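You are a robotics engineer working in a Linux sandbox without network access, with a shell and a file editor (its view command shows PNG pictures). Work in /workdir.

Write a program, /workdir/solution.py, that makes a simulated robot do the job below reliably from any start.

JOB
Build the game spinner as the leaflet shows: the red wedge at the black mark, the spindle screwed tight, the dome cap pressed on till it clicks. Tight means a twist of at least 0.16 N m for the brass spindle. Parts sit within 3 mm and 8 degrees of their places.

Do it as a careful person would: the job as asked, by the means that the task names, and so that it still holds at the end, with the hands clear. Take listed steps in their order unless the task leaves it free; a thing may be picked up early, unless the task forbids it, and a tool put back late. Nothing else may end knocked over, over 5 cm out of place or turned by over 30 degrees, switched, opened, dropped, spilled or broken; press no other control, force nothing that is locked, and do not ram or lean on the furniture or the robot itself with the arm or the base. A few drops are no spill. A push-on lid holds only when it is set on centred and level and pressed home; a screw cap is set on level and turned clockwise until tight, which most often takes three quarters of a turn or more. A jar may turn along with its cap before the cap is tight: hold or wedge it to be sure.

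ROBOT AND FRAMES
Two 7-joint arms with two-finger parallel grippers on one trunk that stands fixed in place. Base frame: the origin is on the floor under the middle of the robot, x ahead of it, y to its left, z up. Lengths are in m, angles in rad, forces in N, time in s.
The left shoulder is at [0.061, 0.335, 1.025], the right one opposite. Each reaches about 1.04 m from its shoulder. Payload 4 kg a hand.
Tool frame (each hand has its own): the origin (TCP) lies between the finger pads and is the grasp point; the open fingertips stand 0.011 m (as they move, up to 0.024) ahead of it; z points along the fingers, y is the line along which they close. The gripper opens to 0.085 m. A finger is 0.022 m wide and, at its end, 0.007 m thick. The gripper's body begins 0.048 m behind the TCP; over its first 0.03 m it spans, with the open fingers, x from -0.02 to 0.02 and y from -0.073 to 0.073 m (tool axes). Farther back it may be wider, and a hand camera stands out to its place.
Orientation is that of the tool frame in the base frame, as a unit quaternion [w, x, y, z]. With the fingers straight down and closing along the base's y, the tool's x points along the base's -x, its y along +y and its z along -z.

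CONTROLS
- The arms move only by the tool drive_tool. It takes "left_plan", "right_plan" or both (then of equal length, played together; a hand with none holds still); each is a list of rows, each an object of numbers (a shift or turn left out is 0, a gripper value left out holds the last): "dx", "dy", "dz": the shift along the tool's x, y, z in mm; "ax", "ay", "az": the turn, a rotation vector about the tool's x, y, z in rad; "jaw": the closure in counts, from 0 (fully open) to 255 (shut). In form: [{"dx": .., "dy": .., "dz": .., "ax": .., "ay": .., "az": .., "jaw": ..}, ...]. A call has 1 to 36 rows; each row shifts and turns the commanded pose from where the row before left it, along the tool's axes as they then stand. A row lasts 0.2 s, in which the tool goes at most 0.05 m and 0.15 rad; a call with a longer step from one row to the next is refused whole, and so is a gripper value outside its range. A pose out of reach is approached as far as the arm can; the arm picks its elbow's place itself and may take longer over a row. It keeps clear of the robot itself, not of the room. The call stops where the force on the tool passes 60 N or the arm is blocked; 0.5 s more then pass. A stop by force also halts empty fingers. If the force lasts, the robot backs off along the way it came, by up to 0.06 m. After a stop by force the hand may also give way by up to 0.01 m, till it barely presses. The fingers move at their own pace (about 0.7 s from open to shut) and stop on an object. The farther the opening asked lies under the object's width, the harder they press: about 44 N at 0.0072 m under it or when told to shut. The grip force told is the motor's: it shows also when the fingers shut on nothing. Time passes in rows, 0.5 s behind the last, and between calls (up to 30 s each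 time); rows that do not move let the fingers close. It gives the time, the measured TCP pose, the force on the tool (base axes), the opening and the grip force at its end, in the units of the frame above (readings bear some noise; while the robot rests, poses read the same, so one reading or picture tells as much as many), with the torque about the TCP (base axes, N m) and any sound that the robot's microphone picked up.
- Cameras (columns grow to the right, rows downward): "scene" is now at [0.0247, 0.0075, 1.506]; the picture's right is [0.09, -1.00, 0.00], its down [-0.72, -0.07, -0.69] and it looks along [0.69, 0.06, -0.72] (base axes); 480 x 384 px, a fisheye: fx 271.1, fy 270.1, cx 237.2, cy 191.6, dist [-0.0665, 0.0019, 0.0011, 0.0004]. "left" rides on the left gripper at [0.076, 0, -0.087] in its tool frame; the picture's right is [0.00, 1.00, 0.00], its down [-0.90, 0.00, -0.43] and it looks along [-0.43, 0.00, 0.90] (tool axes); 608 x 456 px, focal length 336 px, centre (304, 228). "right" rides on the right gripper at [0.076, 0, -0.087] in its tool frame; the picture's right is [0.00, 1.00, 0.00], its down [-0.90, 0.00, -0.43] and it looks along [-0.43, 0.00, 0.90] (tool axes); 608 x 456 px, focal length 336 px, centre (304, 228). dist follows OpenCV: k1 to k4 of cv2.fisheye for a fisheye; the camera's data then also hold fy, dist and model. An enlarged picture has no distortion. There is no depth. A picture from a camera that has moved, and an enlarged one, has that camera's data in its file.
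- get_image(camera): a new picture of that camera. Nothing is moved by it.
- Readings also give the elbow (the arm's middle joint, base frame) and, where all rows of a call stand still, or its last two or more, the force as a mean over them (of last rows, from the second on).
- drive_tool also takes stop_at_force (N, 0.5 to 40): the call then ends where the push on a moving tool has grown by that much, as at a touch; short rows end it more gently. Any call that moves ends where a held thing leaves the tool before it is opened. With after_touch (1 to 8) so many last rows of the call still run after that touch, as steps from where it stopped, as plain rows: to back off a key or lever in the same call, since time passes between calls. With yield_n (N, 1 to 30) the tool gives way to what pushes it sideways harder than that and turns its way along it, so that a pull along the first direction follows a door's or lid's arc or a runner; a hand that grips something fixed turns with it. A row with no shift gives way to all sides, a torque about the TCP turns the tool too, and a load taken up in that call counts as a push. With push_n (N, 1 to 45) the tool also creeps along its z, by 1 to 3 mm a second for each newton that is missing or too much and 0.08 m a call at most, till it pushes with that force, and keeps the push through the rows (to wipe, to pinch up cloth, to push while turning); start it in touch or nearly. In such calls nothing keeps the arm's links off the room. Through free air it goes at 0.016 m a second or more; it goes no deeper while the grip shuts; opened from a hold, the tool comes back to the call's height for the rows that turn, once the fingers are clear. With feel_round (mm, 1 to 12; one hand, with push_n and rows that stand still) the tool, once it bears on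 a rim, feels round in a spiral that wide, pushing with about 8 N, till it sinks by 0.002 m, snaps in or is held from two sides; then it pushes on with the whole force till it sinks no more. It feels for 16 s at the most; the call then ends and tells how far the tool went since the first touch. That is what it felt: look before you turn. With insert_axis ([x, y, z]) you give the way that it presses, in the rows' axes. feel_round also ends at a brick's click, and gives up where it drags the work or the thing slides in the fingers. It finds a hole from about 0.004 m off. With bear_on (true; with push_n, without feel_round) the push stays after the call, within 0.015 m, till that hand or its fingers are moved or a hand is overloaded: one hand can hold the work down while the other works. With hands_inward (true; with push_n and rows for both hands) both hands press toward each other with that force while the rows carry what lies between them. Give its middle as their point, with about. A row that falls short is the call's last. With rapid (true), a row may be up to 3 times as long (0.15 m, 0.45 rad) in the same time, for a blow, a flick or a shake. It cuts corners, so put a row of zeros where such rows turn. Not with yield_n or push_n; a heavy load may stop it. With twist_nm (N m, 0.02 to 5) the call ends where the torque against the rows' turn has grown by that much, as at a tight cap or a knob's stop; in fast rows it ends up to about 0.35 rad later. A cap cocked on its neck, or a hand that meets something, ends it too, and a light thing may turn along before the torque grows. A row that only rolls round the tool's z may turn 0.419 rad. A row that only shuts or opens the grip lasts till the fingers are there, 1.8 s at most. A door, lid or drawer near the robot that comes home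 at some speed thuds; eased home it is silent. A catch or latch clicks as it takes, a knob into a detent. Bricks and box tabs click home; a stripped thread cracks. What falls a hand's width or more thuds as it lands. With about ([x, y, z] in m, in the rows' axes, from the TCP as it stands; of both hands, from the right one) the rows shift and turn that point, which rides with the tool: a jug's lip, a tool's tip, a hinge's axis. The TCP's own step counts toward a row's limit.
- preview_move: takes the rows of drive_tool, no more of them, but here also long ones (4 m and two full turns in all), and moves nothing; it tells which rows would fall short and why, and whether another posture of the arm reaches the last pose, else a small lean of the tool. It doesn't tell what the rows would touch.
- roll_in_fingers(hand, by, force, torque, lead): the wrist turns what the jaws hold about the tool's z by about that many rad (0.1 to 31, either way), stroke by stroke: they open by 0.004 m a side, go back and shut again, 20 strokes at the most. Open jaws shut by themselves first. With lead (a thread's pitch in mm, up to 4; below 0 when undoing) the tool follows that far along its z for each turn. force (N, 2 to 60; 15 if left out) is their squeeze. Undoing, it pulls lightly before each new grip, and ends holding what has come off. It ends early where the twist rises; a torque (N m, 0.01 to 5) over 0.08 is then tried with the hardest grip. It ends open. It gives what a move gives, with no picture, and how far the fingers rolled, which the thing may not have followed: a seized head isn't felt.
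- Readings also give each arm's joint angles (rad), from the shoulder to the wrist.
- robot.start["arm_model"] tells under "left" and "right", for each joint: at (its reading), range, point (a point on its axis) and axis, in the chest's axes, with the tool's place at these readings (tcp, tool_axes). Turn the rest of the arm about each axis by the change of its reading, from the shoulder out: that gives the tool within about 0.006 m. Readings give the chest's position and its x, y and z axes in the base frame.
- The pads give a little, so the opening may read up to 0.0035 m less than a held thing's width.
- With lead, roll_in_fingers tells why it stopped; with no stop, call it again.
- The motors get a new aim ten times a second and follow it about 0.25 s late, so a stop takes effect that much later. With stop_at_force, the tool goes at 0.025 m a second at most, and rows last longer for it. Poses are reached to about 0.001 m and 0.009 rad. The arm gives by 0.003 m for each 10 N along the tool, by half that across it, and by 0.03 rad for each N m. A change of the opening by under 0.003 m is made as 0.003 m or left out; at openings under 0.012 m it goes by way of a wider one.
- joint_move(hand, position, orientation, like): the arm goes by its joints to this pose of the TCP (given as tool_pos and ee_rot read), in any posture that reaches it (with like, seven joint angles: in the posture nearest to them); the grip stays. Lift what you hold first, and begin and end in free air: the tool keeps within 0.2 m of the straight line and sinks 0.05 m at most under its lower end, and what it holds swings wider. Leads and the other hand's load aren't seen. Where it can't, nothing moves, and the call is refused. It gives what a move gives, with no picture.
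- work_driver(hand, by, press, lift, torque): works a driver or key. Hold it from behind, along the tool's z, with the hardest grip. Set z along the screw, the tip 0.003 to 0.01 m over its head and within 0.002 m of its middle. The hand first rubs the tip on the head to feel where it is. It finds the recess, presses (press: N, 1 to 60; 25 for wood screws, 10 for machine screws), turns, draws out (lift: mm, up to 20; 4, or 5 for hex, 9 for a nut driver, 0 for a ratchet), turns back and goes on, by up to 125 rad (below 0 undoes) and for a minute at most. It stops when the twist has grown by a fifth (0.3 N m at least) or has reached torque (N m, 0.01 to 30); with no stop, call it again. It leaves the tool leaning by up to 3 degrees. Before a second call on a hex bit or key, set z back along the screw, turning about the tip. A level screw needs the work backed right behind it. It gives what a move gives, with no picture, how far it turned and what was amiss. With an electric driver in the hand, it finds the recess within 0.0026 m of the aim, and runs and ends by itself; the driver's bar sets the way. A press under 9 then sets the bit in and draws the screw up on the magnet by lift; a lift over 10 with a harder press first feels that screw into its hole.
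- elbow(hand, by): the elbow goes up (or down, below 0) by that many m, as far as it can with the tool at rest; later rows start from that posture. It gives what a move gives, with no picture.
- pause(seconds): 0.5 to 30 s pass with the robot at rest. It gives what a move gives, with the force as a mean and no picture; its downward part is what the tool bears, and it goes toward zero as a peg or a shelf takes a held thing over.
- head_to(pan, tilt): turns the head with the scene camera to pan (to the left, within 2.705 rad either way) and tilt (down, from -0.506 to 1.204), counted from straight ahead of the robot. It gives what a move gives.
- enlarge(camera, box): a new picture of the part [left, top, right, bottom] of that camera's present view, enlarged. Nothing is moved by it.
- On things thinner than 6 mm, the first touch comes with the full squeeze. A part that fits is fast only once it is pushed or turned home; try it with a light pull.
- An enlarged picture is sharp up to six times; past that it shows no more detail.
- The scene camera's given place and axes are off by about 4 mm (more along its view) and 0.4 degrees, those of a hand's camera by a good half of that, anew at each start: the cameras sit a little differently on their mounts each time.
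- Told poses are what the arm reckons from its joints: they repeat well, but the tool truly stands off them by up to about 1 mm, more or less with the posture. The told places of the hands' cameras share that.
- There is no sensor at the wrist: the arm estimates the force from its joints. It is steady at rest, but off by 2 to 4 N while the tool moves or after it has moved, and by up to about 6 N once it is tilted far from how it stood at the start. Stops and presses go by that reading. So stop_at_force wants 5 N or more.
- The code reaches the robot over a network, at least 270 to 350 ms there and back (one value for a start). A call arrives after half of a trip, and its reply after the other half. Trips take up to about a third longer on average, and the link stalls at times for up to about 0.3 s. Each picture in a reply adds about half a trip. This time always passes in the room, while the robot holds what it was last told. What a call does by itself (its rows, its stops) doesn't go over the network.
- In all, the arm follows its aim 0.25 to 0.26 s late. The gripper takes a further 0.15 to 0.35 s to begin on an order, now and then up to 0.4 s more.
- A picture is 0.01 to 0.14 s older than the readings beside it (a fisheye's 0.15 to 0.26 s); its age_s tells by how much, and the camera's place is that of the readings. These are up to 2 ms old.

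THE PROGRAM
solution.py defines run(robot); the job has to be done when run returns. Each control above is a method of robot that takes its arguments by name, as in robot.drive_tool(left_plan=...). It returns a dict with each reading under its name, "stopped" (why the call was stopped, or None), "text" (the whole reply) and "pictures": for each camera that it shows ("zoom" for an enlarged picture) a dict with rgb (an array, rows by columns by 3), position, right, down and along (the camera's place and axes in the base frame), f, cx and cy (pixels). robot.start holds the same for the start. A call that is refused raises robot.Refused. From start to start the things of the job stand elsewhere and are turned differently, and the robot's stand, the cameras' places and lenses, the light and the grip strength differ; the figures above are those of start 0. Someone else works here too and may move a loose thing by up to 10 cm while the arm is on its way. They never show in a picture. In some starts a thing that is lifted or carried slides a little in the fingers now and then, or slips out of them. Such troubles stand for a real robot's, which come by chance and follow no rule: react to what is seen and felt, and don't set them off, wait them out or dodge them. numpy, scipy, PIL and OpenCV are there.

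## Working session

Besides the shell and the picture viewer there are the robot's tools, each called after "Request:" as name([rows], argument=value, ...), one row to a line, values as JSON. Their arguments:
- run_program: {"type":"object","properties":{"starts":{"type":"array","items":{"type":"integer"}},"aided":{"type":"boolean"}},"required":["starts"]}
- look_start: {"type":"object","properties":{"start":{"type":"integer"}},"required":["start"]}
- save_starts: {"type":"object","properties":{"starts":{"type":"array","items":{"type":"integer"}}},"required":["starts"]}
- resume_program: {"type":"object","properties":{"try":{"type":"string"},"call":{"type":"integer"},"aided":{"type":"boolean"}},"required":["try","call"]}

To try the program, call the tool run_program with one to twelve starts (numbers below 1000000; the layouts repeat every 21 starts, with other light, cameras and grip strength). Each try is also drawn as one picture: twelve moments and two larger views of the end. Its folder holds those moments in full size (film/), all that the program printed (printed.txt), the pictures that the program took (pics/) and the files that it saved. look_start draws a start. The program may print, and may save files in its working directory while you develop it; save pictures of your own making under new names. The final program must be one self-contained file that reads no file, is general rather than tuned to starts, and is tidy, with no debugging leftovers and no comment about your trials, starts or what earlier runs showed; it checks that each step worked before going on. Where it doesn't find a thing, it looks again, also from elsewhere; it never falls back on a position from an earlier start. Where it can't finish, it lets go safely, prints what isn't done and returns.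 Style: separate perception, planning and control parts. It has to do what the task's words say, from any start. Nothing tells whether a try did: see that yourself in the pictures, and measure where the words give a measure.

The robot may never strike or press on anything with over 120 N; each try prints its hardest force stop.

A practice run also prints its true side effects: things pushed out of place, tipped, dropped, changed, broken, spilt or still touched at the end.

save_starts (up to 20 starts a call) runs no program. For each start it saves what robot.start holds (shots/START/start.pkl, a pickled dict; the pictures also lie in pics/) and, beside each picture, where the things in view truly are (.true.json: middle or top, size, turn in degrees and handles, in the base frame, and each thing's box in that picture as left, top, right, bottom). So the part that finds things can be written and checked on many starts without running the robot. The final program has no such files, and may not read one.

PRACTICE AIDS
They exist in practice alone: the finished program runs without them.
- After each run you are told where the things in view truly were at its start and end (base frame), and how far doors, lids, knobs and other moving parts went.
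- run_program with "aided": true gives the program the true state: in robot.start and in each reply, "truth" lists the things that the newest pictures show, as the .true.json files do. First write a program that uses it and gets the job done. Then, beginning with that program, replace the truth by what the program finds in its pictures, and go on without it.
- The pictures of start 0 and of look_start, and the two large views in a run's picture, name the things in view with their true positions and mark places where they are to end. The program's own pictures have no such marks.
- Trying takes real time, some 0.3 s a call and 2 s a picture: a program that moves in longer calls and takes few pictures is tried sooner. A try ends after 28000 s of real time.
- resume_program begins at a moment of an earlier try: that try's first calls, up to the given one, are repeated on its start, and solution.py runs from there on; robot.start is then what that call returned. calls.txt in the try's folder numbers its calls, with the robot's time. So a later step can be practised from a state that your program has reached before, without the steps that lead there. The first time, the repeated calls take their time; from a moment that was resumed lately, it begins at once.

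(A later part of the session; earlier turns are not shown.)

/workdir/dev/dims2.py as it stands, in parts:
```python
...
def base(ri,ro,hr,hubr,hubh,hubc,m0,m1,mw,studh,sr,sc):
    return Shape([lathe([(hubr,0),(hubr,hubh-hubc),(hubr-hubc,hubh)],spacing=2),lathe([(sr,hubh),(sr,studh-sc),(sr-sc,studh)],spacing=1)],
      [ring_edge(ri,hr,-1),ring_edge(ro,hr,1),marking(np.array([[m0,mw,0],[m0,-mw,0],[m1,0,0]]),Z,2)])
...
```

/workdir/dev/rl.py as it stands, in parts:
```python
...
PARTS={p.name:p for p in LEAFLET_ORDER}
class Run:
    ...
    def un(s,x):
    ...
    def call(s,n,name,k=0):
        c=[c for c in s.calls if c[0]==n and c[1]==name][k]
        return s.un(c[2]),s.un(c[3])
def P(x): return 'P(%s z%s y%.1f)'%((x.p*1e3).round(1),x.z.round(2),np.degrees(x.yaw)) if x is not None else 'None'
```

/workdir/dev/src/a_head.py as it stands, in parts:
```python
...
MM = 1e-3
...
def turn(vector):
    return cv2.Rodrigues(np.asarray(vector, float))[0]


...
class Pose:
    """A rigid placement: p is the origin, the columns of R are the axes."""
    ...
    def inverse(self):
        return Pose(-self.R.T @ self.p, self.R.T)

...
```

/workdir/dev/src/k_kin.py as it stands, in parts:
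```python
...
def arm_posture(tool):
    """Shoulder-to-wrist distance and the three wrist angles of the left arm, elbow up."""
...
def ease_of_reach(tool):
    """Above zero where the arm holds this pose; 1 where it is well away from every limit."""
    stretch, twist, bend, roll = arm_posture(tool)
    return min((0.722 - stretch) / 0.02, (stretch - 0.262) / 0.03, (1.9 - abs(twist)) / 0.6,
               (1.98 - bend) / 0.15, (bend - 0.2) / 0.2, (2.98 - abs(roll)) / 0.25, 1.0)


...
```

View /workdir/dev/m.png

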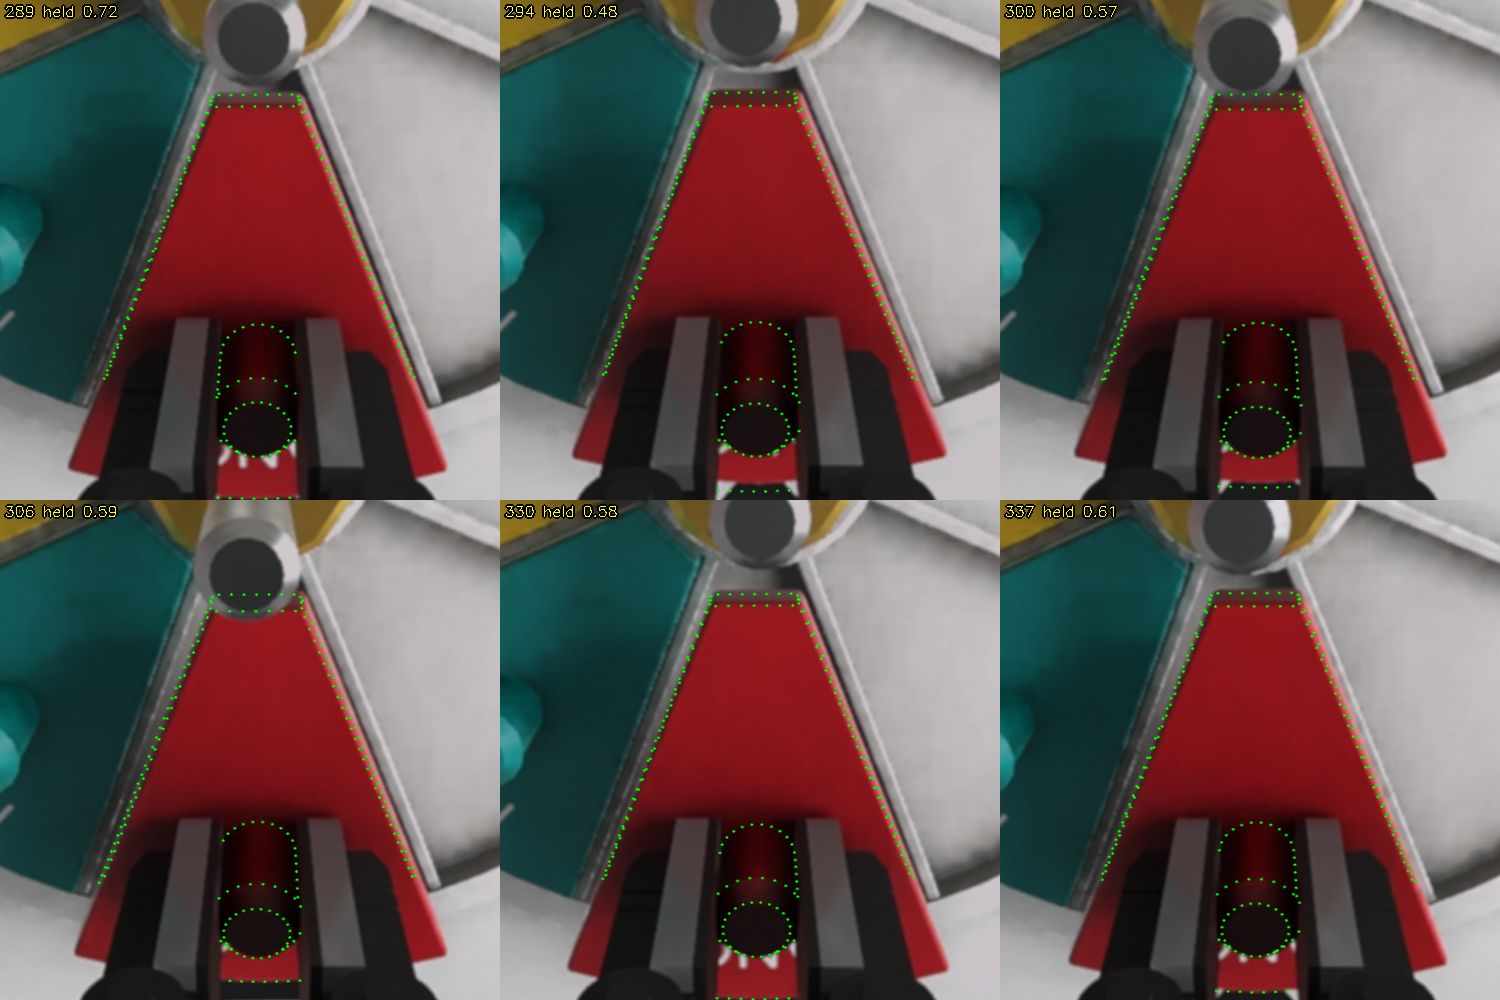

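```bash
cd /workdir/dev; cat > t11.py <<'EOF'
from rl import *
def pose(rep):
    w,x,y,z=rep['left_ee_rot']; return Pose(rep['left_tool_pos'],Rotation.from_quat([x,y,z,w]).as_matrix())
A=[]
for name in sys.argv[1:]:
    r=Run(name); print(name); held=None; base=None
    calls={}
    for c in r.calls: calls.setdefault(c[0],[]).append(c)
    prev=None; last=-99
    for n in sorted(r.replies):
        nm,kw,rep=r.replies[n]
        if nm=='drive_tool' and kw.get('stop_at_force') and held is not None and n-hn<7 and part.kind=='wedge' and abs(rep['left_opening']-0.014)<0.002 and base is not None:
            seat=base@part.seat
            a=seat.inverse()@prev@held; b=seat.inverse()@pose(rep)@held
            if abs(b.p[0])<0.01:
                k=[64*MM,0,0]; t=[21*MM,0,0]
                print('  ',n,'+' if n-last<12 else ' ',part.name[:4],'hy%4d'%np.degrees(held.yaw),'aim knob',((a(k)-k)*1e3)[:2].round(1),'tip y %.1f'%(a(t)[1]*1e3),'end',((b(k)-k)*1e3).round(1),'F',(seat.R.T@rep['left_ft_force']).round(1),'stop' if rep['stopped'] else '')
                if n-last>=12: A.append(np.r_[((a(k)-k)*1e3)[:2],(b(k)-k)*1e3])
                last=n
        if nm=='drive_tool': prev=pose(rep)
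        for c in calls.get(n,[]):
            if c[1]=='fit_held' and c[3]: held=r.un(c[3]); part=PARTS[c[2][1][1][1]]; hn=n
            if c[1]=='fit_base' and c[3]: base=r.un(c[3])
A=np.array(A); print(A.mean(0),A.std(0))
EOF
python3 t11.py 014 015_start0 015_start7 015_start12 015_start16
```

```text
014
   87   purp hy 179 aim knob [ 0. -0.] tip y 0.0 end [ 0.3 -0.3  0.4] F [ 1.8 -1.5  0.9] stop
   109   yell hy 177 aim knob [ 0.  -0.1] tip y 0.0 end [-0.  -0.3 -1.1] F [0.2 0.6 3.5] 
   130   teal hy -45 aim knob [-0.1 -0. ] tip y 0.2 end [ 0.1 -0.6  0.8] F [-1.2 -0.8  1.1] stop
   160   red  hy  45 aim knob [-0.1 -0. ] tip y -0.2 end [-0.   0.2  1.1] F [ 0.2 -0.8  2.1] stop
   180   oran hy-177 aim knob [-0. -0.] tip y -0.0 end [-0.2  0.5  3.5] F [-1.2 -0.5  0.7] stop
   188 + oran hy-176 aim knob [0.1 0. ] tip y -0.1 end [-0.   0.3  1.1] F [-0.3 -0.7  4.2] 
   210   blue hy -15 aim knob [-0.1 -0. ] tip y -0.1 end [ 0.4 -0.5  1. ] F [-0.6 -1.2  4.2] 
   239   pink hy-165 aim knob [0.1 0.2] tip y 0.2 end [ 0.1 -0.   0.5] F [-1.8  0.9  4.8] 
   266   gree hy -45 aim knob [-0.1 -0.1] tip y -0.2 end [ 0.8 -0.1  0.7] F [1.9 1.  4.3] 
015_start0
   114   purp hy-179 aim knob [-0.2  0. ] tip y 0.2 end [ 0.1 -0.4  0.4] F [0.9 0.2 4.5] 
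   134   yell hy-170 aim knob [-0.4  0.6] tip y 0.7 end [-0.   0.5  4.3] F [ 1.2 -0.1  1.6] stop
   139 + yell hy-173 aim knob [0.1 0.2] tip y 0.3 end [ 0.  -0.2  0.7] F [1.1 1.4 5.4] 
   168   teal hy -46 aim knob [-0.4  0.3] tip y 0.4 end [0.1 0.1 1. ] F [-0.8  0.1 -0.1] stop
   198   red  hy 176 aim knob [-0.2  0.2] tip y 0.2 end [-0.6  0.4  0.5] F [ 0.1 -1.8  1. ] stop
   218   oran hy -75 aim knob [ 0.3 -0. ] tip y 0.0 end [-0.1  0.5  0.3] F [-0.5 -0.6  1. ] stop
   237   blue hy -15 aim knob [0.2 0. ] tip y 0.1 end [ 0.1  0.1 -0.1] F [-0.7 -0.2  3.7] 
   256   pink hy-165 aim knob [0.1 0. ] tip y 0.0 end [ 0.1 -0.2  0.2] F [-0.8 -0.4  4.7] 
   277   gree hy -46 aim knob [0. 0.] tip y -0.2 end [0.2 0.1 0. ] F [-1.1  0.8  4. ] 
015_start7
   111   purp hy   0 aim knob [-0.5  0.2] tip y 0.1 end [ 0.  -0.5 -0.5] F [ 0.3 -0.4  3.8] 
   135   yell hy-179 aim knob [-0.1  0.1] tip y 0.3 end [0.1 0.3 0.6] F [ 1.  -1.8  0.6] stop
   169   teal hy-164 aim knob [-0.2 -0.4] tip y -0.3 end [-0.2 -0.3  0.5] F [-0.8 -1.2  1.6] stop
   188   red  hy-179 aim knob [-0.  -0.2] tip y -0.4 end [0.1 0.1 0.7] F [-0.7 -0.2  1.2] stop
   208   oran hy 179 aim knob [ 1.1 -0.5] tip y -0.8 end [0.4 0.1 0.6] F [-2.4 -0.1  0.8] stop
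   234   blue hy-179 aim knob [-0.1 -0. ] tip y -0.1 end [ 0.3 -0.2  0.5] F [-1.   1.7  1.4] stop
   255   pink hy-165 aim knob [-0.3 -0.1] tip y -0.1 end [0.6 0.6 0.1] F [1.1 1.6 1. ] stop
   275   gree hy -45 aim knob [ 0.4 -0.3] tip y -0.3 end [ 0.2 -0.3  0.8] F [0.9 0.4 1.7] stop
015_start12
   125   purp hy-134 aim knob [ 0.1 -0. ] tip y -0.0 end [-0.6  0.5  0.6] F [-0.8  0.3  2. ] stop
   146   yell hy 179 aim knob [-0.1 -0.1] tip y -0.1 end [ 0.1 -0.3  1.2] F [ 0.5 -0.8  1. ] stop
   167   teal hy-165 aim knob [0.1 0.3] tip y 0.3 end [-0.1 -0.5  0.2] F [ 1.4 -2.   0.1] stop
   185   red  hy 178 aim knob [-0.3 -0.1] tip y -0.1 end [-0.2  0.4  0.8] F [-1.5 -0.4  0. ] stop
   236   red  hy  44 aim knob [-0.5  0.9] tip y 0.8 end [0.  0.4 7.5] F [-1.2 -0.7  0.3] stop
   243 + red  hy  43 aim knob [0.2 0.1] tip y 0.2 end [0.6 0.6 4.8] F [-0.5 -0.9  0. ] stop
   292   red  hy 179 aim knob [-0.1  0.1] tip y 0.1 end [ 1.1 -0.1  3. ] F [-0.3 -0.6  0.5] stop
   298 + red  hy 178 aim knob [-0.3  0. ] tip y 0.0 end [ 0.  -0.1  4.5] F [ 0.9 -0.3  0.2] stop
   304 + red  hy 179 aim knob [-0.1  0. ] tip y 0.1 end [ 0.1 -0.1  5.3] F [ 0.4 -0.4  0.1] stop
   311 + red  hy 179 aim knob [ 0.1 -0.1] tip y -0.2 end [0.3 0.  6.1] F [-0.4  1.2  0.7] stop
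   335   red  hy 179 aim knob [0.  1.1] tip y 1.2 end [0.7 1.  5.2] F [-1.  -0.9 -0.1] stop
   341 + red  hy 179 aim knob [-0.2 -0.2] tip y -0.3 end [ 0.5 -0.1 -0.4] F [ 0.4 -0.4  2.9] 
   376   oran hy 176 aim knob [-0.   0.2] tip y -0.0 end [-0.3  0.9  4.6] F [-1.2  2.1 -0.8] stop
   382 + oran hy 176 aim knob [ 0.5 -0.1] tip y -0.2 end [0.6 0.3 0.6] F [-1.2  0.4  3.7] 
   425   blue hy 179 aim knob [0.5 0. ] tip y 0.2 end [ 0.1 -0.2  0.5] F [-0.7  0.8 -0.5] stop
   448   pink hy-167 aim knob [0.1 0.1] tip y 0.1 end [ 0.1 -0.3  4. ] F [1.3 0.6 0.8] stop
   455 + pink hy-168 aim knob [0.1 0.3] tip y 0.3 end [-0.2  0.3  0.2] F [-0.8 -0.1  4.7] 
   477   gree hy 104 aim knob [0.2 0.1] tip y 0.1 end [ 0.6 -0.1 -0.1] F [-0.7  0.1  2. ] 
015_start16
   103   purp hy  45 aim knob [-0.1 -0.7] tip y -0.8 end [-0.2 -0.5  0.3] F [-3.   0.3  4.6] 
   131   purp hy   0 aim knob [ 0.  -0.1] tip y -0.0 end [ 0.1 -0.3  0. ] F [-4.2 -0.   4.4] 
   159   yell hy 179 aim knob [ 0.1 -0.5] tip y -0.4 end [-0.1 -0.5  0.6] F [-1.7  3.2  5.4] 
   229   teal hy-165 aim knob [0.2 0.1] tip y 0.1 end [-0.7 -0.3  0.5] F [-0.2  3.   3.2] 
   250   red  hy -14 aim knob [0.2 0.1] tip y 0.2 end [0.2 0.2 5.7] F [2.9 1.5 0.6] stop
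   256 + red  hy -14 aim knob [-0.2  0.2] tip y 0.2 end [0.  0.6 0. ] F [1.4 2.3 6.4] 
   275   oran hy-179 aim knob [-0.   0.3] tip y 0.1 end [0.6 0.6 0.7] F [ 1.4 -0.4  0.3] stop
   302   blue hy-179 aim knob [-0.1  0.1] tip y 0.1 end [-0.4  0.5  0.7] F [ 0.9 -1.3  0. ] stop
   323   pink hy-164 aim knob [-0.1 -0.1] tip y -0.1 end [ 0.3 -0.   0.6] F [-0.4 -3.4  5.2] 
   348   gree hy-149 aim knob [ 0.1 -0.2] tip y -0.2 end [ 0.1 -0.9  0.5] F [-2.4 -2.2  3.8] 
[0.001 0.029 0.091 0.008 1.227] [0.267 0.305 0.354 0.42  1.786]
```

```bash
cd /workdir/dev; cat > t12.py <<'EOF'
from rl import *
def pose(rep):
    w,x,y,z=rep['left_ee_rot']; return Pose(rep['left_tool_pos'],Rotation.from_quat([x,y,z,w]).as_matrix())
for name in sys.argv[1:]:
    r=Run(name); print(name); prev=pose(r.replies[0][2]); J=[]
    for n in sorted(r.replies):
        nm,kw,rep=r.replies[n]
        if nm=='drive_tool' and 'left_plan' in kw:
            p=prev; E=[]
            for row in kw['left_plan']:
                p=p@Pose(np.array([row['dx'],row['dy'],row['dz']])*MM,turn([row['ax'],row['ay'],row['az']])); E.append((ease_of_reach(p),arm_posture(p)))
            e=min(E,key=lambda e:e[0]); j=np.array(rep['left_joint angles']); J.append(j); q=pose(rep)
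            miss=np.linalg.norm(q.p-p.p)*1e3; dj=np.array(arm_posture(q)[1:])-j[4:]
            if e[0]<-0.05 or (miss>4 and not rep['stopped']) or np.abs(dj).max()>0.6: print('  ',n,'ease %.2f'%e[0],np.round(e[1],2),'miss %.0f'%miss,'J',j.round(1),'dj',dj.round(1),(rep['stopped'] or '')[:40])
        if 'left_ee_rot' in rep and nm in('drive_tool','roll_in_fingers','joint_move'): prev=pose(rep)
    J=np.array(J); print('  min',J.min(0).round(2),'max',J.max(0).round(2))
r=Run('015_start16'); a,t=r.call(595,'plan_transfer'); g=t.goal@t.held.inverse(); print(P(g),np.round(arm_posture(g),2),ease_of_reach(g))
print([ (j['range']) for j in r.replies[0][2]['arm_model']['left']['joints']] if 'joints' in r.replies[0][2]['arm_model']['left'] else r.replies[0][2]['arm_model']['left'].keys())
EOF
python3 t12.py 015_start0 015_start7 015_start12 015_start16
```

```text
015_start0
   67 ease 0.76 [0.57 0.01 1.11 2.79] miss 1 J [-0.3  0.9 -1.2  1.3  0.9  1.4  2.2] dj [-0.9 -0.3  0.6] 
   69 ease 1.00 [0.56 0.01 1.05 2.71] miss 0 J [-0.3  1.  -1.1  1.4  0.9  1.3  2. ] dj [-0.9 -0.3  0.6] 
   71 ease 1.00 [0.55 0.   0.98 2.66] miss 0 J [-0.3  1.  -1.1  1.4  0.9  1.3  2. ] dj [-0.9 -0.3  0.6] 
   72 ease 1.00 [0.55 0.   0.98 2.66] miss 1 J [-0.3  1.1 -1.   1.5  1.   1.1  2. ] dj [-1.  -0.3  0.7] 
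   73 ease 1.00 [0.54 0.   0.81 2.65] miss 1 J [-0.3  1.1 -1.   1.5  1.   1.1  2. ] dj [-1.  -0.3  0.7] 
   74 ease 1.00 [0.54 0.   0.8  2.66] miss 1 J [-0.3  1.1 -1.   1.5  1.   1.1  2. ] dj [-1.  -0.3  0.7] 
   75 ease 1.00 [0.54 0.   0.82 2.66] miss 1 J [-0.3  1.1 -1.   1.5  1.   1.2  2. ] dj [-1.  -0.3  0.7] 
   76 ease 1.00 [0.54 0.   0.87 2.66] miss 1 J [-0.3  1.  -1.1  1.5  0.9  1.2  2. ] dj [-0.9 -0.3  0.7] 
   77 ease 1.00 [0.57 0.   0.99 2.67] miss 1 J [-0.4  1.2 -1.   0.9  0.9  1.4  2.3] dj [-0.9 -0.2  0.4] 
   80 ease 1.00 [0.65 0.   1.19 2.67] miss 0 J [-0.4  1.2 -1.   0.9  0.9  1.4  2.3] dj [-0.9 -0.2  0.4] 
   81 ease 1.00 [ 0.65 -0.    1.19  2.67] miss 2 J [-0.4  1.2 -1.   0.9  0.9  1.4  2.2] dj [-0.9 -0.2  0.4] 
   82 ease 1.00 [0.65 0.   1.17 2.67] miss 0 J [-0.4  1.2 -1.   0.9  0.9  1.4  2.2] dj [-0.9 -0.2  0.4] 
   83 ease 1.00 [0.65 0.   1.19 2.67] miss 2 J [-0.4  1.1 -1.   0.8  0.9  1.5  2.3] dj [-0.9 -0.2  0.4] 
   86 ease 1.00 [ 0.67 -0.    1.35  2.59] miss 1 J [-0.3  1.1 -1.   0.8  0.8  1.5  2.1] dj [-0.8 -0.2  0.3] 
   88 ease 1.00 [0.67 0.   1.37 2.41] miss 0 J [-0.4  1.1 -1.   0.9  0.9  1.4  2. ] dj [-0.9 -0.2  0.4] 
   89 ease 1.00 [0.66 0.   1.25 2.41] miss 1 J [-0.4  1.2 -1.   0.9  0.9  1.4  2. ] dj [-0.9 -0.2  0.4] 
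   122 ease 0.78 [0.68 0.   1.29 2.79] miss 1 J [ 0.1  1.2 -0.7  0.8  0.7  1.4  2.5] dj [-0.7 -0.1  0.3] 
   124 ease 0.78 [0.68 0.01 1.28 2.78] miss 0 J [ 0.1  1.2 -0.7  0.8  0.7  1.4  2.5] dj [-0.7 -0.1  0.3] 
   125 ease 0.75 [ 0.68 -0.    1.21  2.79] miss 1 J [ 0.1  1.2 -0.7  0.8  0.7  1.3  2.5] dj [-0.7 -0.1  0.3] 
   126 ease 0.76 [ 0.68 -0.    1.22  2.79] miss 0 J [ 0.1  1.2 -0.7  0.8  0.7  1.3  2.5] dj [-0.7 -0.1  0.3] 
   127 ease 0.76 [ 0.68 -0.    1.23  2.79] miss 0 J [ 0.1  1.2 -0.7  0.8  0.7  1.3  2.5] dj [-0.7 -0.1  0.3] 
   128 ease 0.76 [ 0.68 -0.    1.29  2.79] miss 1 J [ 0.2  1.1 -0.7  0.6  0.6  1.5  2.6] dj [-0.6 -0.1  0.2] 
   213 ease -0.22 [ 0.73 -0.    1.66  1.76] miss 1 J [-0.5  1.2 -0.6  0.3  0.6  1.7  1.7] dj [-0.6 -0.1  0.1] 
   232 ease -0.12 [ 0.72 -0.14  1.43  0.6 ] miss 0 J [-0.4  1.2 -0.3  0.3  0.2  1.4  0.6] dj [-0.3 -0.   0. ] 
   244 ease 1.00 [0.66 0.02 1.32 1.74] miss 1 J [-0.   1.1 -0.7  0.9  0.6  1.3  2.4] dj [-0.6 -0.1  0.3] 
   246 ease 1.00 [ 0.66 -0.01  1.19  2.67] miss 1 J [-0.   1.1 -0.7  0.9  0.6  1.3  2.4] dj [-0.6 -0.1  0.3] 
   247 ease 1.00 [0.66 0.   1.19 2.67] miss 1 J [-0.   1.1 -0.7  1.   0.6  1.2  2.4] dj [-0.6 -0.1  0.3] 
   248 ease 1.00 [0.65 0.   1.14 2.67] miss 0 J [-0.   1.1 -0.7  1.   0.6  1.2  2.4] dj [-0.6 -0.1  0.3] 
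   249 ease 1.00 [0.65 0.   1.15 2.67] miss 0 J [-0.   1.1 -0.7  0.9  0.6  1.3  2.4] dj [-0.6 -0.1  0.3] 
   250 ease 1.00 [0.66 0.   1.19 2.67] miss 1 J [-0.   1.1 -0.7  0.9  0.6  1.4  2.4] dj [-0.6 -0.1  0.3] 
   325 ease 1.00 [ 0.48 -0.03  0.86 -1.76] miss 0 J [-0.2  0.8 -0.8  1.8  0.8  0.8  2. ] dj [-0.8 -0.2  0.7] 
   326 ease 0.68 [ 0.46 -0.    0.65  2.81] miss 0 J [-0.2  0.8 -0.8  1.8  0.8  0.9  2.1] dj [-0.8 -0.2  0.7] 
   328 ease 0.68 [ 0.46 -0.    0.65  2.81] miss 0 J [-0.2  0.8 -0.8  1.8  0.8  0.9  2.1] dj [-0.8 -0.2  0.7] 
   329 ease 0.68 [ 0.45 -0.    0.62  2.81] miss 1 J [-0.2  0.9 -0.8  1.8  0.9  0.8  2.1] dj [-0.8 -0.2  0.7] 
   330 ease 0.72 [0.45 0.01 0.59 2.8 ] miss 1 J [-0.2  0.9 -0.8  1.8  0.9  0.8  2.1] dj [-0.8 -0.2  0.7] 
   331 ease 0.72 [0.45 0.01 0.62 2.8 ] miss 1 J [-0.2  0.9 -0.8  1.8  0.8  0.8  2.1] dj [-0.8 -0.2  0.7] 
   332 ease 0.72 [0.48 0.   0.92 2.8 ] miss 1 J [-0.3  0.7 -1.   1.7  0.6  1.1  2.2] dj [-0.6 -0.2  0.6] 
   333 ease 0.71 [0.5  0.   0.95 2.8 ] miss 1 J [-0.3  1.  -0.7  0.8  0.6  1.4  2.4] dj [-0.6 -0.1  0.3] 
   336 ease 1.00 [0.67 0.   1.32 2.68] miss 0 J [-0.3  1.  -0.7  0.9  0.6  1.4  2.4] dj [-0.6 -0.1  0.3] 
   337 ease 1.00 [0.66 0.   1.31 2.68] miss 4 J [-0.3  1.1 -0.8  0.9  0.7  1.4  2.4] dj [-0.7 -0.1  0.3] stopped in row 16 (left hand): the force
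   338 ease 1.00 [0.66 0.   1.25 2.68] miss 0 J [-0.3  1.1 -0.8  0.9  0.7  1.4  2.4] dj [-0.7 -0.1  0.3] 
   339 ease 1.00 [0.66 0.   1.26 2.68] miss 1 J [-0.3  1.  -0.8  0.9  0.7  1.4  2.4] dj [-0.7 -0.1  0.3] 
   342 ease 1.00 [0.67 0.   1.33 2.68] miss 1 J [-0.3  1.  -0.8  0.8  0.6  1.4  2.4] dj [-0.6 -0.1  0.3] 
   345 ease 1.00 [0.36 0.02 0.59 2.57] miss 1 J [-0.4  0.6 -0.8  2.2  0.8  0.6  1.9] dj [-0.8 -0.2  0.8] 
   347 ease 1.00 [0.35 0.   0.47 2.71] miss 0 J [-0.4  0.6 -0.8  2.2  0.8  0.6  1.9] dj [-0.8 -0.2  0.8] 
   348 ease 0.79 [0.34 0.   0.36 2.7 ] miss 1 J [-0.4  0.7 -0.7  2.2  0.9  0.6  1.8] dj [-0.9 -0.2  0.9] 
   349 ease 0.80 [0.34 0.01 0.36 2.7 ] miss 1 J [-0.3  0.7 -0.7  2.2  0.9  0.6  1.8] dj [-0.9 -0.2  0.9] 
   350 ease 0.87 [0.34 0.01 0.37 2.7 ] miss 1 J [-0.4  0.7 -0.7  2.2  0.8  0.6  1.9] dj [-0.8 -0.2  0.8] 
   352 ease 1.00 [0.47 0.   0.91 2.73] miss 1 J [-0.3  1.  -0.8  0.8  0.6  1.4  2.4] dj [-0.6 -0.1  0.3] 
   355 ease 1.00 [0.67 0.   1.32 2.68] miss 1 J [-0.3  1.  -0.8  0.8  0.6  1.4  2.4] dj [-0.6 -0.1  0.3] 
   356 ease 1.00 [0.67 0.   1.32 2.67] miss 3 J [-0.3  1.1 -0.7  0.9  0.6  1.4  2.4] dj [-0.6 -0.1  0.3] 
   357 ease 1.00 [0.66 0.   1.29 2.67] miss 3 J [-0.3  1.1 -0.7  0.9  0.6  1.4  2.4] dj [-0.6 -0.1  0.3] 
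   358 ease 1.00 [0.67 0.   1.31 2.67] miss 1 J [-0.3  1.  -0.8  0.8  0.6  1.5  2.4] dj [-0.6 -0.1  0.3] 
   363 ease 1.00 [0.67 0.   1.34 2.41] miss 6 J [-0.3  1.  -0.7  0.8  0.6  1.4  2.1] dj [-0.6 -0.1  0.3] stopped in row 5 (left hand): the force 
   364 ease 1.00 [0.67 0.01 1.34 2.41] miss 2 J [-0.3  1.  -0.7  0.9  0.6  1.4  2.1] dj [-0.6 -0.1  0.3] 
   365 ease 1.00 [0.67 0.   1.33 2.41] miss 15 J [-0.3  1.  -0.7  0.8  0.6  1.4  2.1] dj [-0.6 -0.1  0.3] 
  min [-0.68  0.14 -1.17  0.26 -0.55  0.55 -2.72] max [0.58 1.28 0.61 2.21 1.38 1.71 2.66]
015_start7
   67 ease 0.89 [ 0.44  0.05  0.79 -2.76] miss 1 J [ 1.3  0.8  0.8  2.1  0.2  0.5 -1.7] dj [ 0.8  0.4 -0.8] 
   69 ease 1.00 [ 0.39  1.01  0.81 -2.57] miss 0 J [ 1.3  0.8  0.8  2.1  0.2  0.5 -1.7] dj [ 0.8  0.3 -0.8] 
   70 ease 1.00 [ 0.39  1.02  0.8  -2.57] miss 1 J [ 1.3  0.9  0.8  2.1  0.1  0.4 -1.8] dj [ 1.   0.4 -0.9] 
   71 ease 1.00 [ 0.39  1.11  0.75 -2.7 ] miss 0 J [ 1.3  0.9  0.8  2.1  0.1  0.4 -1.8] dj [ 1.   0.4 -0.9] 
   72 ease 1.00 [ 0.39  1.09  0.76 -2.67] miss 1 J [ 1.3  0.9  0.8  2.1  0.1  0.4 -1.8] dj [ 0.9  0.4 -0.9] 
   73 ease 1.00 [ 0.39  1.03  0.8  -2.59] miss 0 J [ 1.4  0.8  0.9  2.1  0.2  0.5 -1.7] dj [ 0.8  0.3 -0.7] 
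   176 ease 0.78 [ 0.64 -0.    1.15 -2.79] miss 0 J [-0.   1.   0.7  1.  -0.6  1.3 -2.4] dj [ 0.6 -0.1 -0.4] 
   178 ease 0.74 [ 0.64 -0.    1.15 -2.79] miss 1 J [-0.1  1.   0.7  1.  -0.6  1.3 -2.4] dj [ 0.6 -0.1 -0.3] 
   179 ease 0.76 [ 0.65 -0.01  1.16 -2.79] miss 1 J [-0.1  1.1  0.7  1.  -0.6  1.2 -2.4] dj [ 0.6 -0.1 -0.4] 
   180 ease 0.77 [ 0.64 -0.01  1.11 -2.79] miss 0 J [-0.1  1.1  0.7  1.  -0.6  1.2 -2.4] dj [ 0.6 -0.1 -0.4] 
   181 ease 0.77 [ 0.64 -0.01  1.14 -2.79] miss 0 J [-0.1  1.1  0.7  1.  -0.6  1.2 -2.4] dj [ 0.6 -0.1 -0.3] 
   182 ease 0.76 [ 0.66 -0.01  1.27 -2.79] miss 0 J [-0.1  1.   0.7  1.  -0.6  1.4 -2.5] dj [ 0.6 -0.1 -0.3] 
   241 ease 1.00 [ 0.63 -0.02  1.23 -1.65] miss 1 J [-0.1  1.1 -0.8  1.1  0.8  1.2  2.3] dj [-0.8 -0.2  0.4] 
   243 ease 1.00 [ 0.62 -0.    1.09  2.68] miss 0 J [-0.1  1.1 -0.8  1.1  0.8  1.2  2.3] dj [-0.8 -0.2  0.4] 
   244 ease 1.00 [ 0.62 -0.    1.08  2.68] miss 1 J [-0.1  1.1 -0.8  1.1  0.8  1.2  2.2] dj [-0.8 -0.2  0.4] 
   245 ease 1.00 [ 0.62 -0.    1.03  2.68] miss 0 J [-0.1  1.1 -0.8  1.1  0.8  1.2  2.2] dj [-0.8 -0.2  0.4] 
   246 ease 1.00 [0.62 0.01 1.03 2.67] miss 1 J [-0.1  1.1 -0.8  1.1  0.8  1.2  2.2] dj [-0.8 -0.2  0.4] 
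   247 ease 1.00 [0.62 0.01 1.08 2.67] miss 0 J [-0.1  1.  -0.9  1.1  0.7  1.3  2.3] dj [-0.7 -0.2  0.4] 
   322 ease 1.00 [0.39 0.   0.51 2.73] miss 1 J [-0.6  0.7 -0.6  2.   0.6  0.6  2.1] dj [-0.7 -0.1  0.6] 
   324 ease 1.00 [ 0.39 -0.01  0.51  2.73] miss 0 J [-0.6  0.7 -0.6  2.   0.6  0.6  2.1] dj [-0.7 -0.1  0.6] 
   325 ease 1.00 [ 0.38 -0.01  0.45  2.73] miss 1 J [-0.5  0.7 -0.5  2.1  0.7  0.6  2.1] dj [-0.7 -0.1  0.6] 
   326 ease 1.00 [0.38 0.   0.44 2.72] miss 0 J [-0.5  0.7 -0.5  2.1  0.7  0.6  2.1] dj [-0.7 -0.1  0.6] 
   327 ease 1.00 [0.38 0.01 0.46 2.72] miss 1 J [-0.5  0.7 -0.6  2.1  0.6  0.6  2.1] dj [-0.6 -0.1  0.6] 
   341 ease 1.00 [0.42 0.02 0.74 2.13] miss 1 J [ 0.1  0.7 -0.7  2.   0.7  0.7  1.9] dj [-0.7 -0.1  0.7] 
   343 ease 1.00 [ 0.4  -0.    0.57  2.52] miss 0 J [ 0.1  0.7 -0.7  2.   0.7  0.7  1.9] dj [-0.7 -0.2  0.7] 
   344 ease 1.00 [ 0.4  -0.    0.56  2.52] miss 0 J [ 0.2  0.8 -0.7  2.   0.8  0.6  1.8] dj [-0.8 -0.2  0.7] 
   345 ease 1.00 [ 0.4  -0.    0.48  2.52] miss 0 J [ 0.2  0.8 -0.7  2.   0.8  0.6  1.8] dj [-0.8 -0.2  0.7] 
   346 ease 1.00 [ 0.4  -0.    0.5   2.52] miss 0 J [ 0.1  0.7 -0.7  2.   0.7  0.7  1.8] dj [-0.7 -0.2  0.7] 
   361 ease 1.00 [0.64 0.   1.24 2.4 ] miss 14 J [-0.3  0.9 -0.6  1.   0.5  1.3  2.1] dj [-0.5 -0.1  0.3] 
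  min [-0.78  0.04 -0.91  0.36 -0.65  0.37 -2.74] max [1.36 1.23 0.9  2.09 1.11 1.69 2.58]
015_start12
   69 ease 1.00 [ 0.49  0.01  1.34 -2.56] miss 2 J [-0.5  0.9 -0.9  1.   0.7  1.4  1.1] dj [-0.7 -0.2  0.4] 
   70 ease 0.46 [0.71 0.05 1.49 2.76] miss 1 J [-0.2  1.2 -1.   0.5  1.   1.6  2.5] dj [-0.9 -0.1  0.2] 
   77 ease 1.00 [0.42 0.03 0.82 1.41] miss 1 J [-0.5  0.7 -1.2  1.9  0.8  1.1  1.6] dj [-0.8 -0.3  0.7] 
   79 ease 1.00 [ 0.44 -0.12  0.85  2.46] miss 0 J [-0.7  1.4 -1.1  1.5  0.4  1.3  1.9] dj [-0.9  0.1  0.8] 
   81 ease 1.00 [ 0.54 -0.54  1.43  2.69] miss 1 J [-0.7  1.4 -1.1  1.5  0.4  1.3  1.9] dj [-0.9  0.1  0.8] 
   82 ease 1.00 [ 0.54 -0.55  1.42  2.69] miss 1 J [-0.7  1.4 -1.1  1.5  0.4  1.3  1.9] dj [-0.9  0.1  0.8] 
   83 ease 1.00 [ 0.54 -0.55  1.37  2.72] miss 0 J [-0.7  1.4 -1.1  1.5  0.4  1.3  1.9] dj [-0.9  0.1  0.8] 
   84 ease 1.00 [ 0.54 -0.55  1.38  2.72] miss 1 J [-0.7  1.4 -1.1  1.5  0.4  1.3  1.9] dj [-0.9  0.1  0.8] 
   85 ease 1.00 [ 0.54 -0.55  1.42  2.69] miss 1 J [-0.7  1.3 -1.2  1.5  0.3  1.4  1.8] dj [-0.9  0.1  0.8] 
   97 ease 1.00 [ 0.62 -0.    1.21  1.11] miss 0 J [-0.4  1.  -0.7  1.2  0.6  1.2  0.7] dj [-0.6 -0.1  0.4] 
   98 ease 1.00 [ 0.61 -0.    1.1   1.11] miss 0 J [-0.4  1.  -0.7  1.2  0.6  1.2  0.7] dj [-0.6 -0.1  0.4] 
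   162 ease -0.18 [ 0.73 -0.    1.65  2.69] miss 0 J [ 0.1  1.2 -0.4  0.3  0.4  1.7  2.6] dj [-0.4 -0.   0.1] 
   174 ease 0.73 [ 0.63  0.    1.11 -2.8 ] miss 0 J [-0.   1.   0.8  1.1 -0.7  1.3 -2.4] dj [ 0.7 -0.1 -0.4] 
   176 ease 0.80 [ 0.63 -0.    1.1  -2.78] miss 1 J [-0.   1.   0.8  1.1 -0.7  1.2 -2.4] dj [ 0.7 -0.1 -0.4] 
   177 ease 0.79 [ 0.62 -0.    1.06 -2.78] miss 0 J [-0.   1.1  0.8  1.1 -0.7  1.2 -2.4] dj [ 0.7 -0.1 -0.4] 
   178 ease 0.80 [ 0.62 -0.    1.03 -2.78] miss 0 J [-0.   1.1  0.8  1.2 -0.7  1.2 -2.4] dj [ 0.7 -0.1 -0.4] 
   179 ease 0.80 [ 0.62 -0.    1.06 -2.78] miss 0 J [-0.   1.   0.8  1.1 -0.7  1.2 -2.4] dj [ 0.7 -0.1 -0.4] 
   180 ease 0.79 [ 0.64 -0.    1.19 -2.78] miss 1 J [-0.   1.   0.8  1.1 -0.7  1.3 -2.4] dj [ 0.7 -0.1 -0.4] 
   365 ease 1.00 [0.61 0.01 1.2  0.51] miss 0 J [-0.   1.   0.7  1.2 -0.6  1.2 -2.3] dj [ 0.6 -0.1 -0.4] 
   367 ease 1.00 [ 0.6  -0.    1.04 -2.71] miss 1 J [-0.   1.   0.7  1.2 -0.6  1.2 -2.3] dj [ 0.6 -0.1 -0.4] 
   368 ease 1.00 [ 0.6  -0.    1.03 -2.71] miss 1 J [-0.   1.   0.7  1.3 -0.6  1.1 -2.3] dj [ 0.6 -0.1 -0.4] 
   369 ease 1.00 [ 0.6  -0.    0.97 -2.71] miss 0 J [-0.   1.   0.7  1.3 -0.6  1.1 -2.3] dj [ 0.6 -0.1 -0.4] 
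   370 ease 1.00 [ 0.6  -0.    0.99 -2.71] miss 0 J [-0.   1.   0.7  1.3 -0.6  1.1 -2.3] dj [ 0.6 -0.1 -0.4] 
   434 ease 1.00 [ 0.62 -0.02  1.21 -0.63] miss 1 J [-0.1  1.  -0.8  1.2  0.7  1.2  2.2] dj [-0.7 -0.2  0.4] 
   436 ease 1.00 [ 0.61 -0.    1.05  2.65] miss 1 J [-0.1  1.  -0.8  1.2  0.7  1.2  2.2] dj [-0.7 -0.2  0.4] 
   437 ease 1.00 [ 0.61 -0.    1.05  2.65] miss 1 J [-0.1  1.1 -0.8  1.2  0.8  1.1  2.2] dj [-0.8 -0.2  0.5] 
   438 ease 1.00 [0.6  0.   0.97 2.65] miss 0 J [-0.1  1.1 -0.8  1.2  0.8  1.1  2.2] dj [-0.8 -0.2  0.5] 
   439 ease 1.00 [0.6  0.   0.99 2.65] miss 1 J [-0.1  1.1 -0.8  1.2  0.8  1.2  2.2] dj [-0.8 -0.2  0.5] 
   440 ease 1.00 [0.61 0.   1.04 2.65] miss 1 J [-0.1  1.  -0.8  1.1  0.7  1.3  2.2] dj [-0.7 -0.1  0.4] 
   525 ease 1.00 [ 0.54 -0.03  1.   -1.86] miss 1 J [ 0.   0.9 -0.7  1.6  0.7  1.   2.1] dj [-0.7 -0.1  0.5] 
   526 ease 1.00 [0.52 0.   0.81 2.72] miss 1 J [-0.   0.9 -0.7  1.6  0.7  1.   2.2] dj [-0.7 -0.2  0.5] 
   528 ease 1.00 [0.52 0.   0.81 2.72] miss 1 J [-0.   0.9 -0.7  1.6  0.7  1.   2.2] dj [-0.7 -0.2  0.5] 
   529 ease 1.00 [0.52 0.01 0.81 2.71] miss 0 J [ 0.   0.9 -0.7  1.6  0.7  0.9  2.2] dj [-0.7 -0.2  0.6] 
   530 ease 1.00 [0.52 0.   0.77 2.71] miss 0 J [ 0.   0.9 -0.7  1.6  0.7  0.9  2.2] dj [-0.7 -0.2  0.6] 
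   531 ease 1.00 [0.52 0.   0.79 2.71] miss 0 J [-0.   0.9 -0.7  1.6  0.7  1.   2.2] dj [-0.7 -0.2  0.5] 
   545 ease 0.95 [ 0.34 -0.12  0.56  2.74] miss 1 J [-0.3  0.6 -0.8  2.2  0.6  0.7  2. ] dj [-0.7 -0.1  0.7] 
   547 ease 0.96 [ 0.34 -0.11  0.55  2.74] miss 0 J [-0.3  0.6 -0.8  2.2  0.6  0.7  2. ] dj [-0.7 -0.1  0.7] 
   548 ease 0.85 [ 0.34 -0.14  0.44  2.77] miss 0 J [-0.3  0.7 -0.7  2.2  0.7  0.6  2. ] dj [-0.8 -0.1  0.8] 
   549 ease 0.84 [ 0.33 -0.14  0.44  2.77] miss 0 J [-0.3  0.7 -0.7  2.2  0.7  0.6  2. ] dj [-0.8 -0.1  0.8] 
   550 ease 0.87 [ 0.34 -0.13  0.47  2.76] miss 1 J [-0.3  0.7 -0.7  2.2  0.6  0.6  2. ] dj [-0.8 -0.1  0.8] 
   565 ease 1.00 [0.62 0.01 1.2  2.4 ] miss 15 J [-0.3  0.9 -0.6  1.1  0.5  1.3  2.1] dj [-0.5 -0.1  0.3] 
   571 ease 1.00 [0.62 0.   1.19 2.14] miss 20 J [-0.3  0.9 -0.6  1.1  0.5  1.3  1.9] dj [-0.5 -0.1  0.3] 
  min [-0.74  0.   -1.18  0.32 -0.71  0.42 -2.71] max [0.69 1.41 0.79 2.22 1.55 1.73 2.75]
015_start16
   12 ease 1.00 [0.59 0.12 1.2  1.57] miss 0 J [-0.5  0.8 -0.9  1.3  0.6  1.3  2.3] dj [-0.6 -0.1  0.5] 
   36 ease 1.00 [ 0.62 -0.01  1.45  1.3 ] miss 1 J [-0.1  0.8 -0.9  1.   0.6  1.6  2.1] dj [-0.6 -0.1  0.4] 
   56 ease 0.55 [ 0.57 -0.14  1.53  2.84] miss 1 J [-0.5  1.2 -1.   1.4  0.5  1.7  2.2] dj [-0.7 -0.1  0.6] 
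   58 ease 0.57 [ 0.57 -0.14  1.54  2.84] miss 0 J [-0.5  1.2 -1.   1.4  0.5  1.7  2.2] dj [-0.7 -0.1  0.6] 
   59 ease 0.54 [ 0.57 -0.14  1.46  2.84] miss 0 J [-0.5  1.3 -1.   1.4  0.6  1.6  2.2] dj [-0.7 -0.1  0.6] 
   60 ease 0.53 [ 0.57 -0.15  1.46  2.85] miss 0 J [-0.5  1.3 -1.   1.4  0.6  1.6  2.2] dj [-0.7 -0.1  0.6] 
   61 ease 0.55 [ 0.57 -0.14  1.47  2.84] miss 1 J [-0.5  1.3 -1.   1.4  0.5  1.6  2.2] dj [-0.7 -0.1  0.6] 
   62 ease 0.56 [ 0.57 -0.14  1.51  2.84] miss 1 J [-0.5  1.2 -1.   1.4  0.5  1.7  2.2] dj [-0.6 -0.1  0.6] 
   146 ease 1.00 [0.6  0.02 1.16 1.  ] miss 0 J [ 0.   1.  -0.8  1.3  0.7  1.2  2.3] dj [-0.7 -0.2  0.5] 
   148 ease 1.00 [0.59 0.   1.   2.73] miss 0 J [ 0.   1.  -0.8  1.3  0.7  1.2  2.3] dj [-0.7 -0.2  0.5] 
   149 ease 0.99 [ 0.59 -0.01  0.93  2.73] miss 1 J [ 0.   1.  -0.8  1.3  0.7  1.1  2.2] dj [-0.7 -0.2  0.5] 
   150 ease 0.98 [ 0.59 -0.01  0.94  2.73] miss 0 J [ 0.   1.  -0.8  1.3  0.7  1.1  2.3] dj [-0.8 -0.2  0.5] 
   151 ease 0.95 [ 0.59 -0.01  0.95  2.74] miss 1 J [ 0.   1.  -0.8  1.3  0.7  1.1  2.3] dj [-0.7 -0.2  0.5] 
   152 ease 0.95 [ 0.59 -0.01  1.01  2.74] miss 0 J [ 0.   0.9 -0.9  1.2  0.7  1.3  2.3] dj [-0.7 -0.1  0.4] 
   220 ease 1.00 [ 0.66 -0.    1.21  2.67] miss 1 J [-0.   1.1 -0.6  0.9  0.6  1.2  2.4] dj [-0.6 -0.1  0.3] 
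   221 ease 1.00 [ 0.66 -0.    1.16  2.67] miss 0 J [-0.   1.1 -0.6  0.9  0.6  1.2  2.4] dj [-0.6 -0.1  0.3] 
   222 ease 1.00 [ 0.66 -0.01  1.15  2.68] miss 1 J [-0.   1.1 -0.6  0.9  0.6  1.3  2.4] dj [-0.6 -0.1  0.3] 
   263 ease 1.00 [ 0.63 -0.    1.16 -2.5 ] miss 1 J [-0.2  1.   0.7  1.1 -0.6  1.2 -2.2] dj [ 0.6 -0.1 -0.4] 
   265 ease 1.00 [ 0.62  0.01  1.09 -2.63] miss 0 J [-0.2  1.   0.7  1.1 -0.6  1.2 -2.2] dj [ 0.6 -0.1 -0.4] 
   266 ease 1.00 [ 0.62  0.01  1.08 -2.63] miss 1 J [-0.2  1.   0.7  1.2 -0.7  1.2 -2.2] dj [ 0.7 -0.1 -0.4] 
   267 ease 1.00 [ 0.62 -0.    1.02 -2.62] miss 1 J [-0.2  1.   0.7  1.2 -0.7  1.2 -2.2] dj [ 0.7 -0.1 -0.4] 
   268 ease 1.00 [ 0.62 -0.    1.03 -2.62] miss 1 J [-0.2  1.   0.7  1.2 -0.6  1.2 -2.2] dj [ 0.6 -0.1 -0.4] 
   311 ease 1.00 [ 0.57 -0.02  1.1  -0.66] miss 1 J [-0.2  0.9 -0.8  1.4  0.7  1.1  2.1] dj [-0.7 -0.2  0.5] 
   313 ease 1.00 [ 0.56 -0.01  0.92  2.63] miss 1 J [-0.2  0.9 -0.8  1.4  0.7  1.1  2.1] dj [-0.7 -0.2  0.5] 
   314 ease 1.00 [ 0.56 -0.    0.92  2.63] miss 1 J [-0.2  1.  -0.8  1.4  0.7  1.   2.1] dj [-0.7 -0.2  0.5] 
   315 ease 1.00 [ 0.56 -0.    0.86  2.63] miss 0 J [-0.2  1.  -0.8  1.4  0.7  1.   2.1] dj [-0.7 -0.2  0.5] 
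   316 ease 1.00 [ 0.56 -0.    0.88  2.63] miss 1 J [-0.2  1.  -0.8  1.4  0.7  1.1  2.1] dj [-0.7 -0.2  0.5] 
   317 ease 1.00 [ 0.56 -0.    0.93  2.63] miss 1 J [-0.2  0.9 -0.8  1.4  0.7  1.2  2.2] dj [-0.7 -0.1  0.5] 
   547 ease 0.48 [ 0.53 -0.01  0.99 -2.86] miss 1 J [ 0.1  0.8  1.1  1.6 -0.8  1.2 -2.2] dj [ 0.8 -0.3 -0.7] 
   603 ease -1.96 [0.25 3.08 0.04 2.02] miss 27 J [-0.5  0.5 -0.4  2.5 -1.3 -0.3  0. ] dj [3.7 0.4 2.6] 
   604 ease -0.92 [0.24 2.45 0.11 2.46] miss 5 J [-0.3  0.4 -0.2  2.5 -1.6 -0.1 -3. ] dj [3.2 0.2 3.1] 
   606 ease -0.86 [0.25 0.07 0.03 2.04] miss 1 J [-1.5  1.6 -1.7  2.1 -2.  -1.3  2.5] dj [ 1.3  2.1 -1.3] 
  min [-1.5  -0.25 -1.7   0.35 -2.01 -1.32 -3.03] max [0.47 1.61 1.13 2.53 1.47 1.71 2.75]
P([355.6 377.6 770.5] z[ 0.46  0.8  -0.37] y60.0) [0.29 1.38 1.04 2.65] 0.8714038122696288
dict_keys(['at', 'range', 'point', 'axis', 'slides', 'tcp', 'tool_axes'])
```

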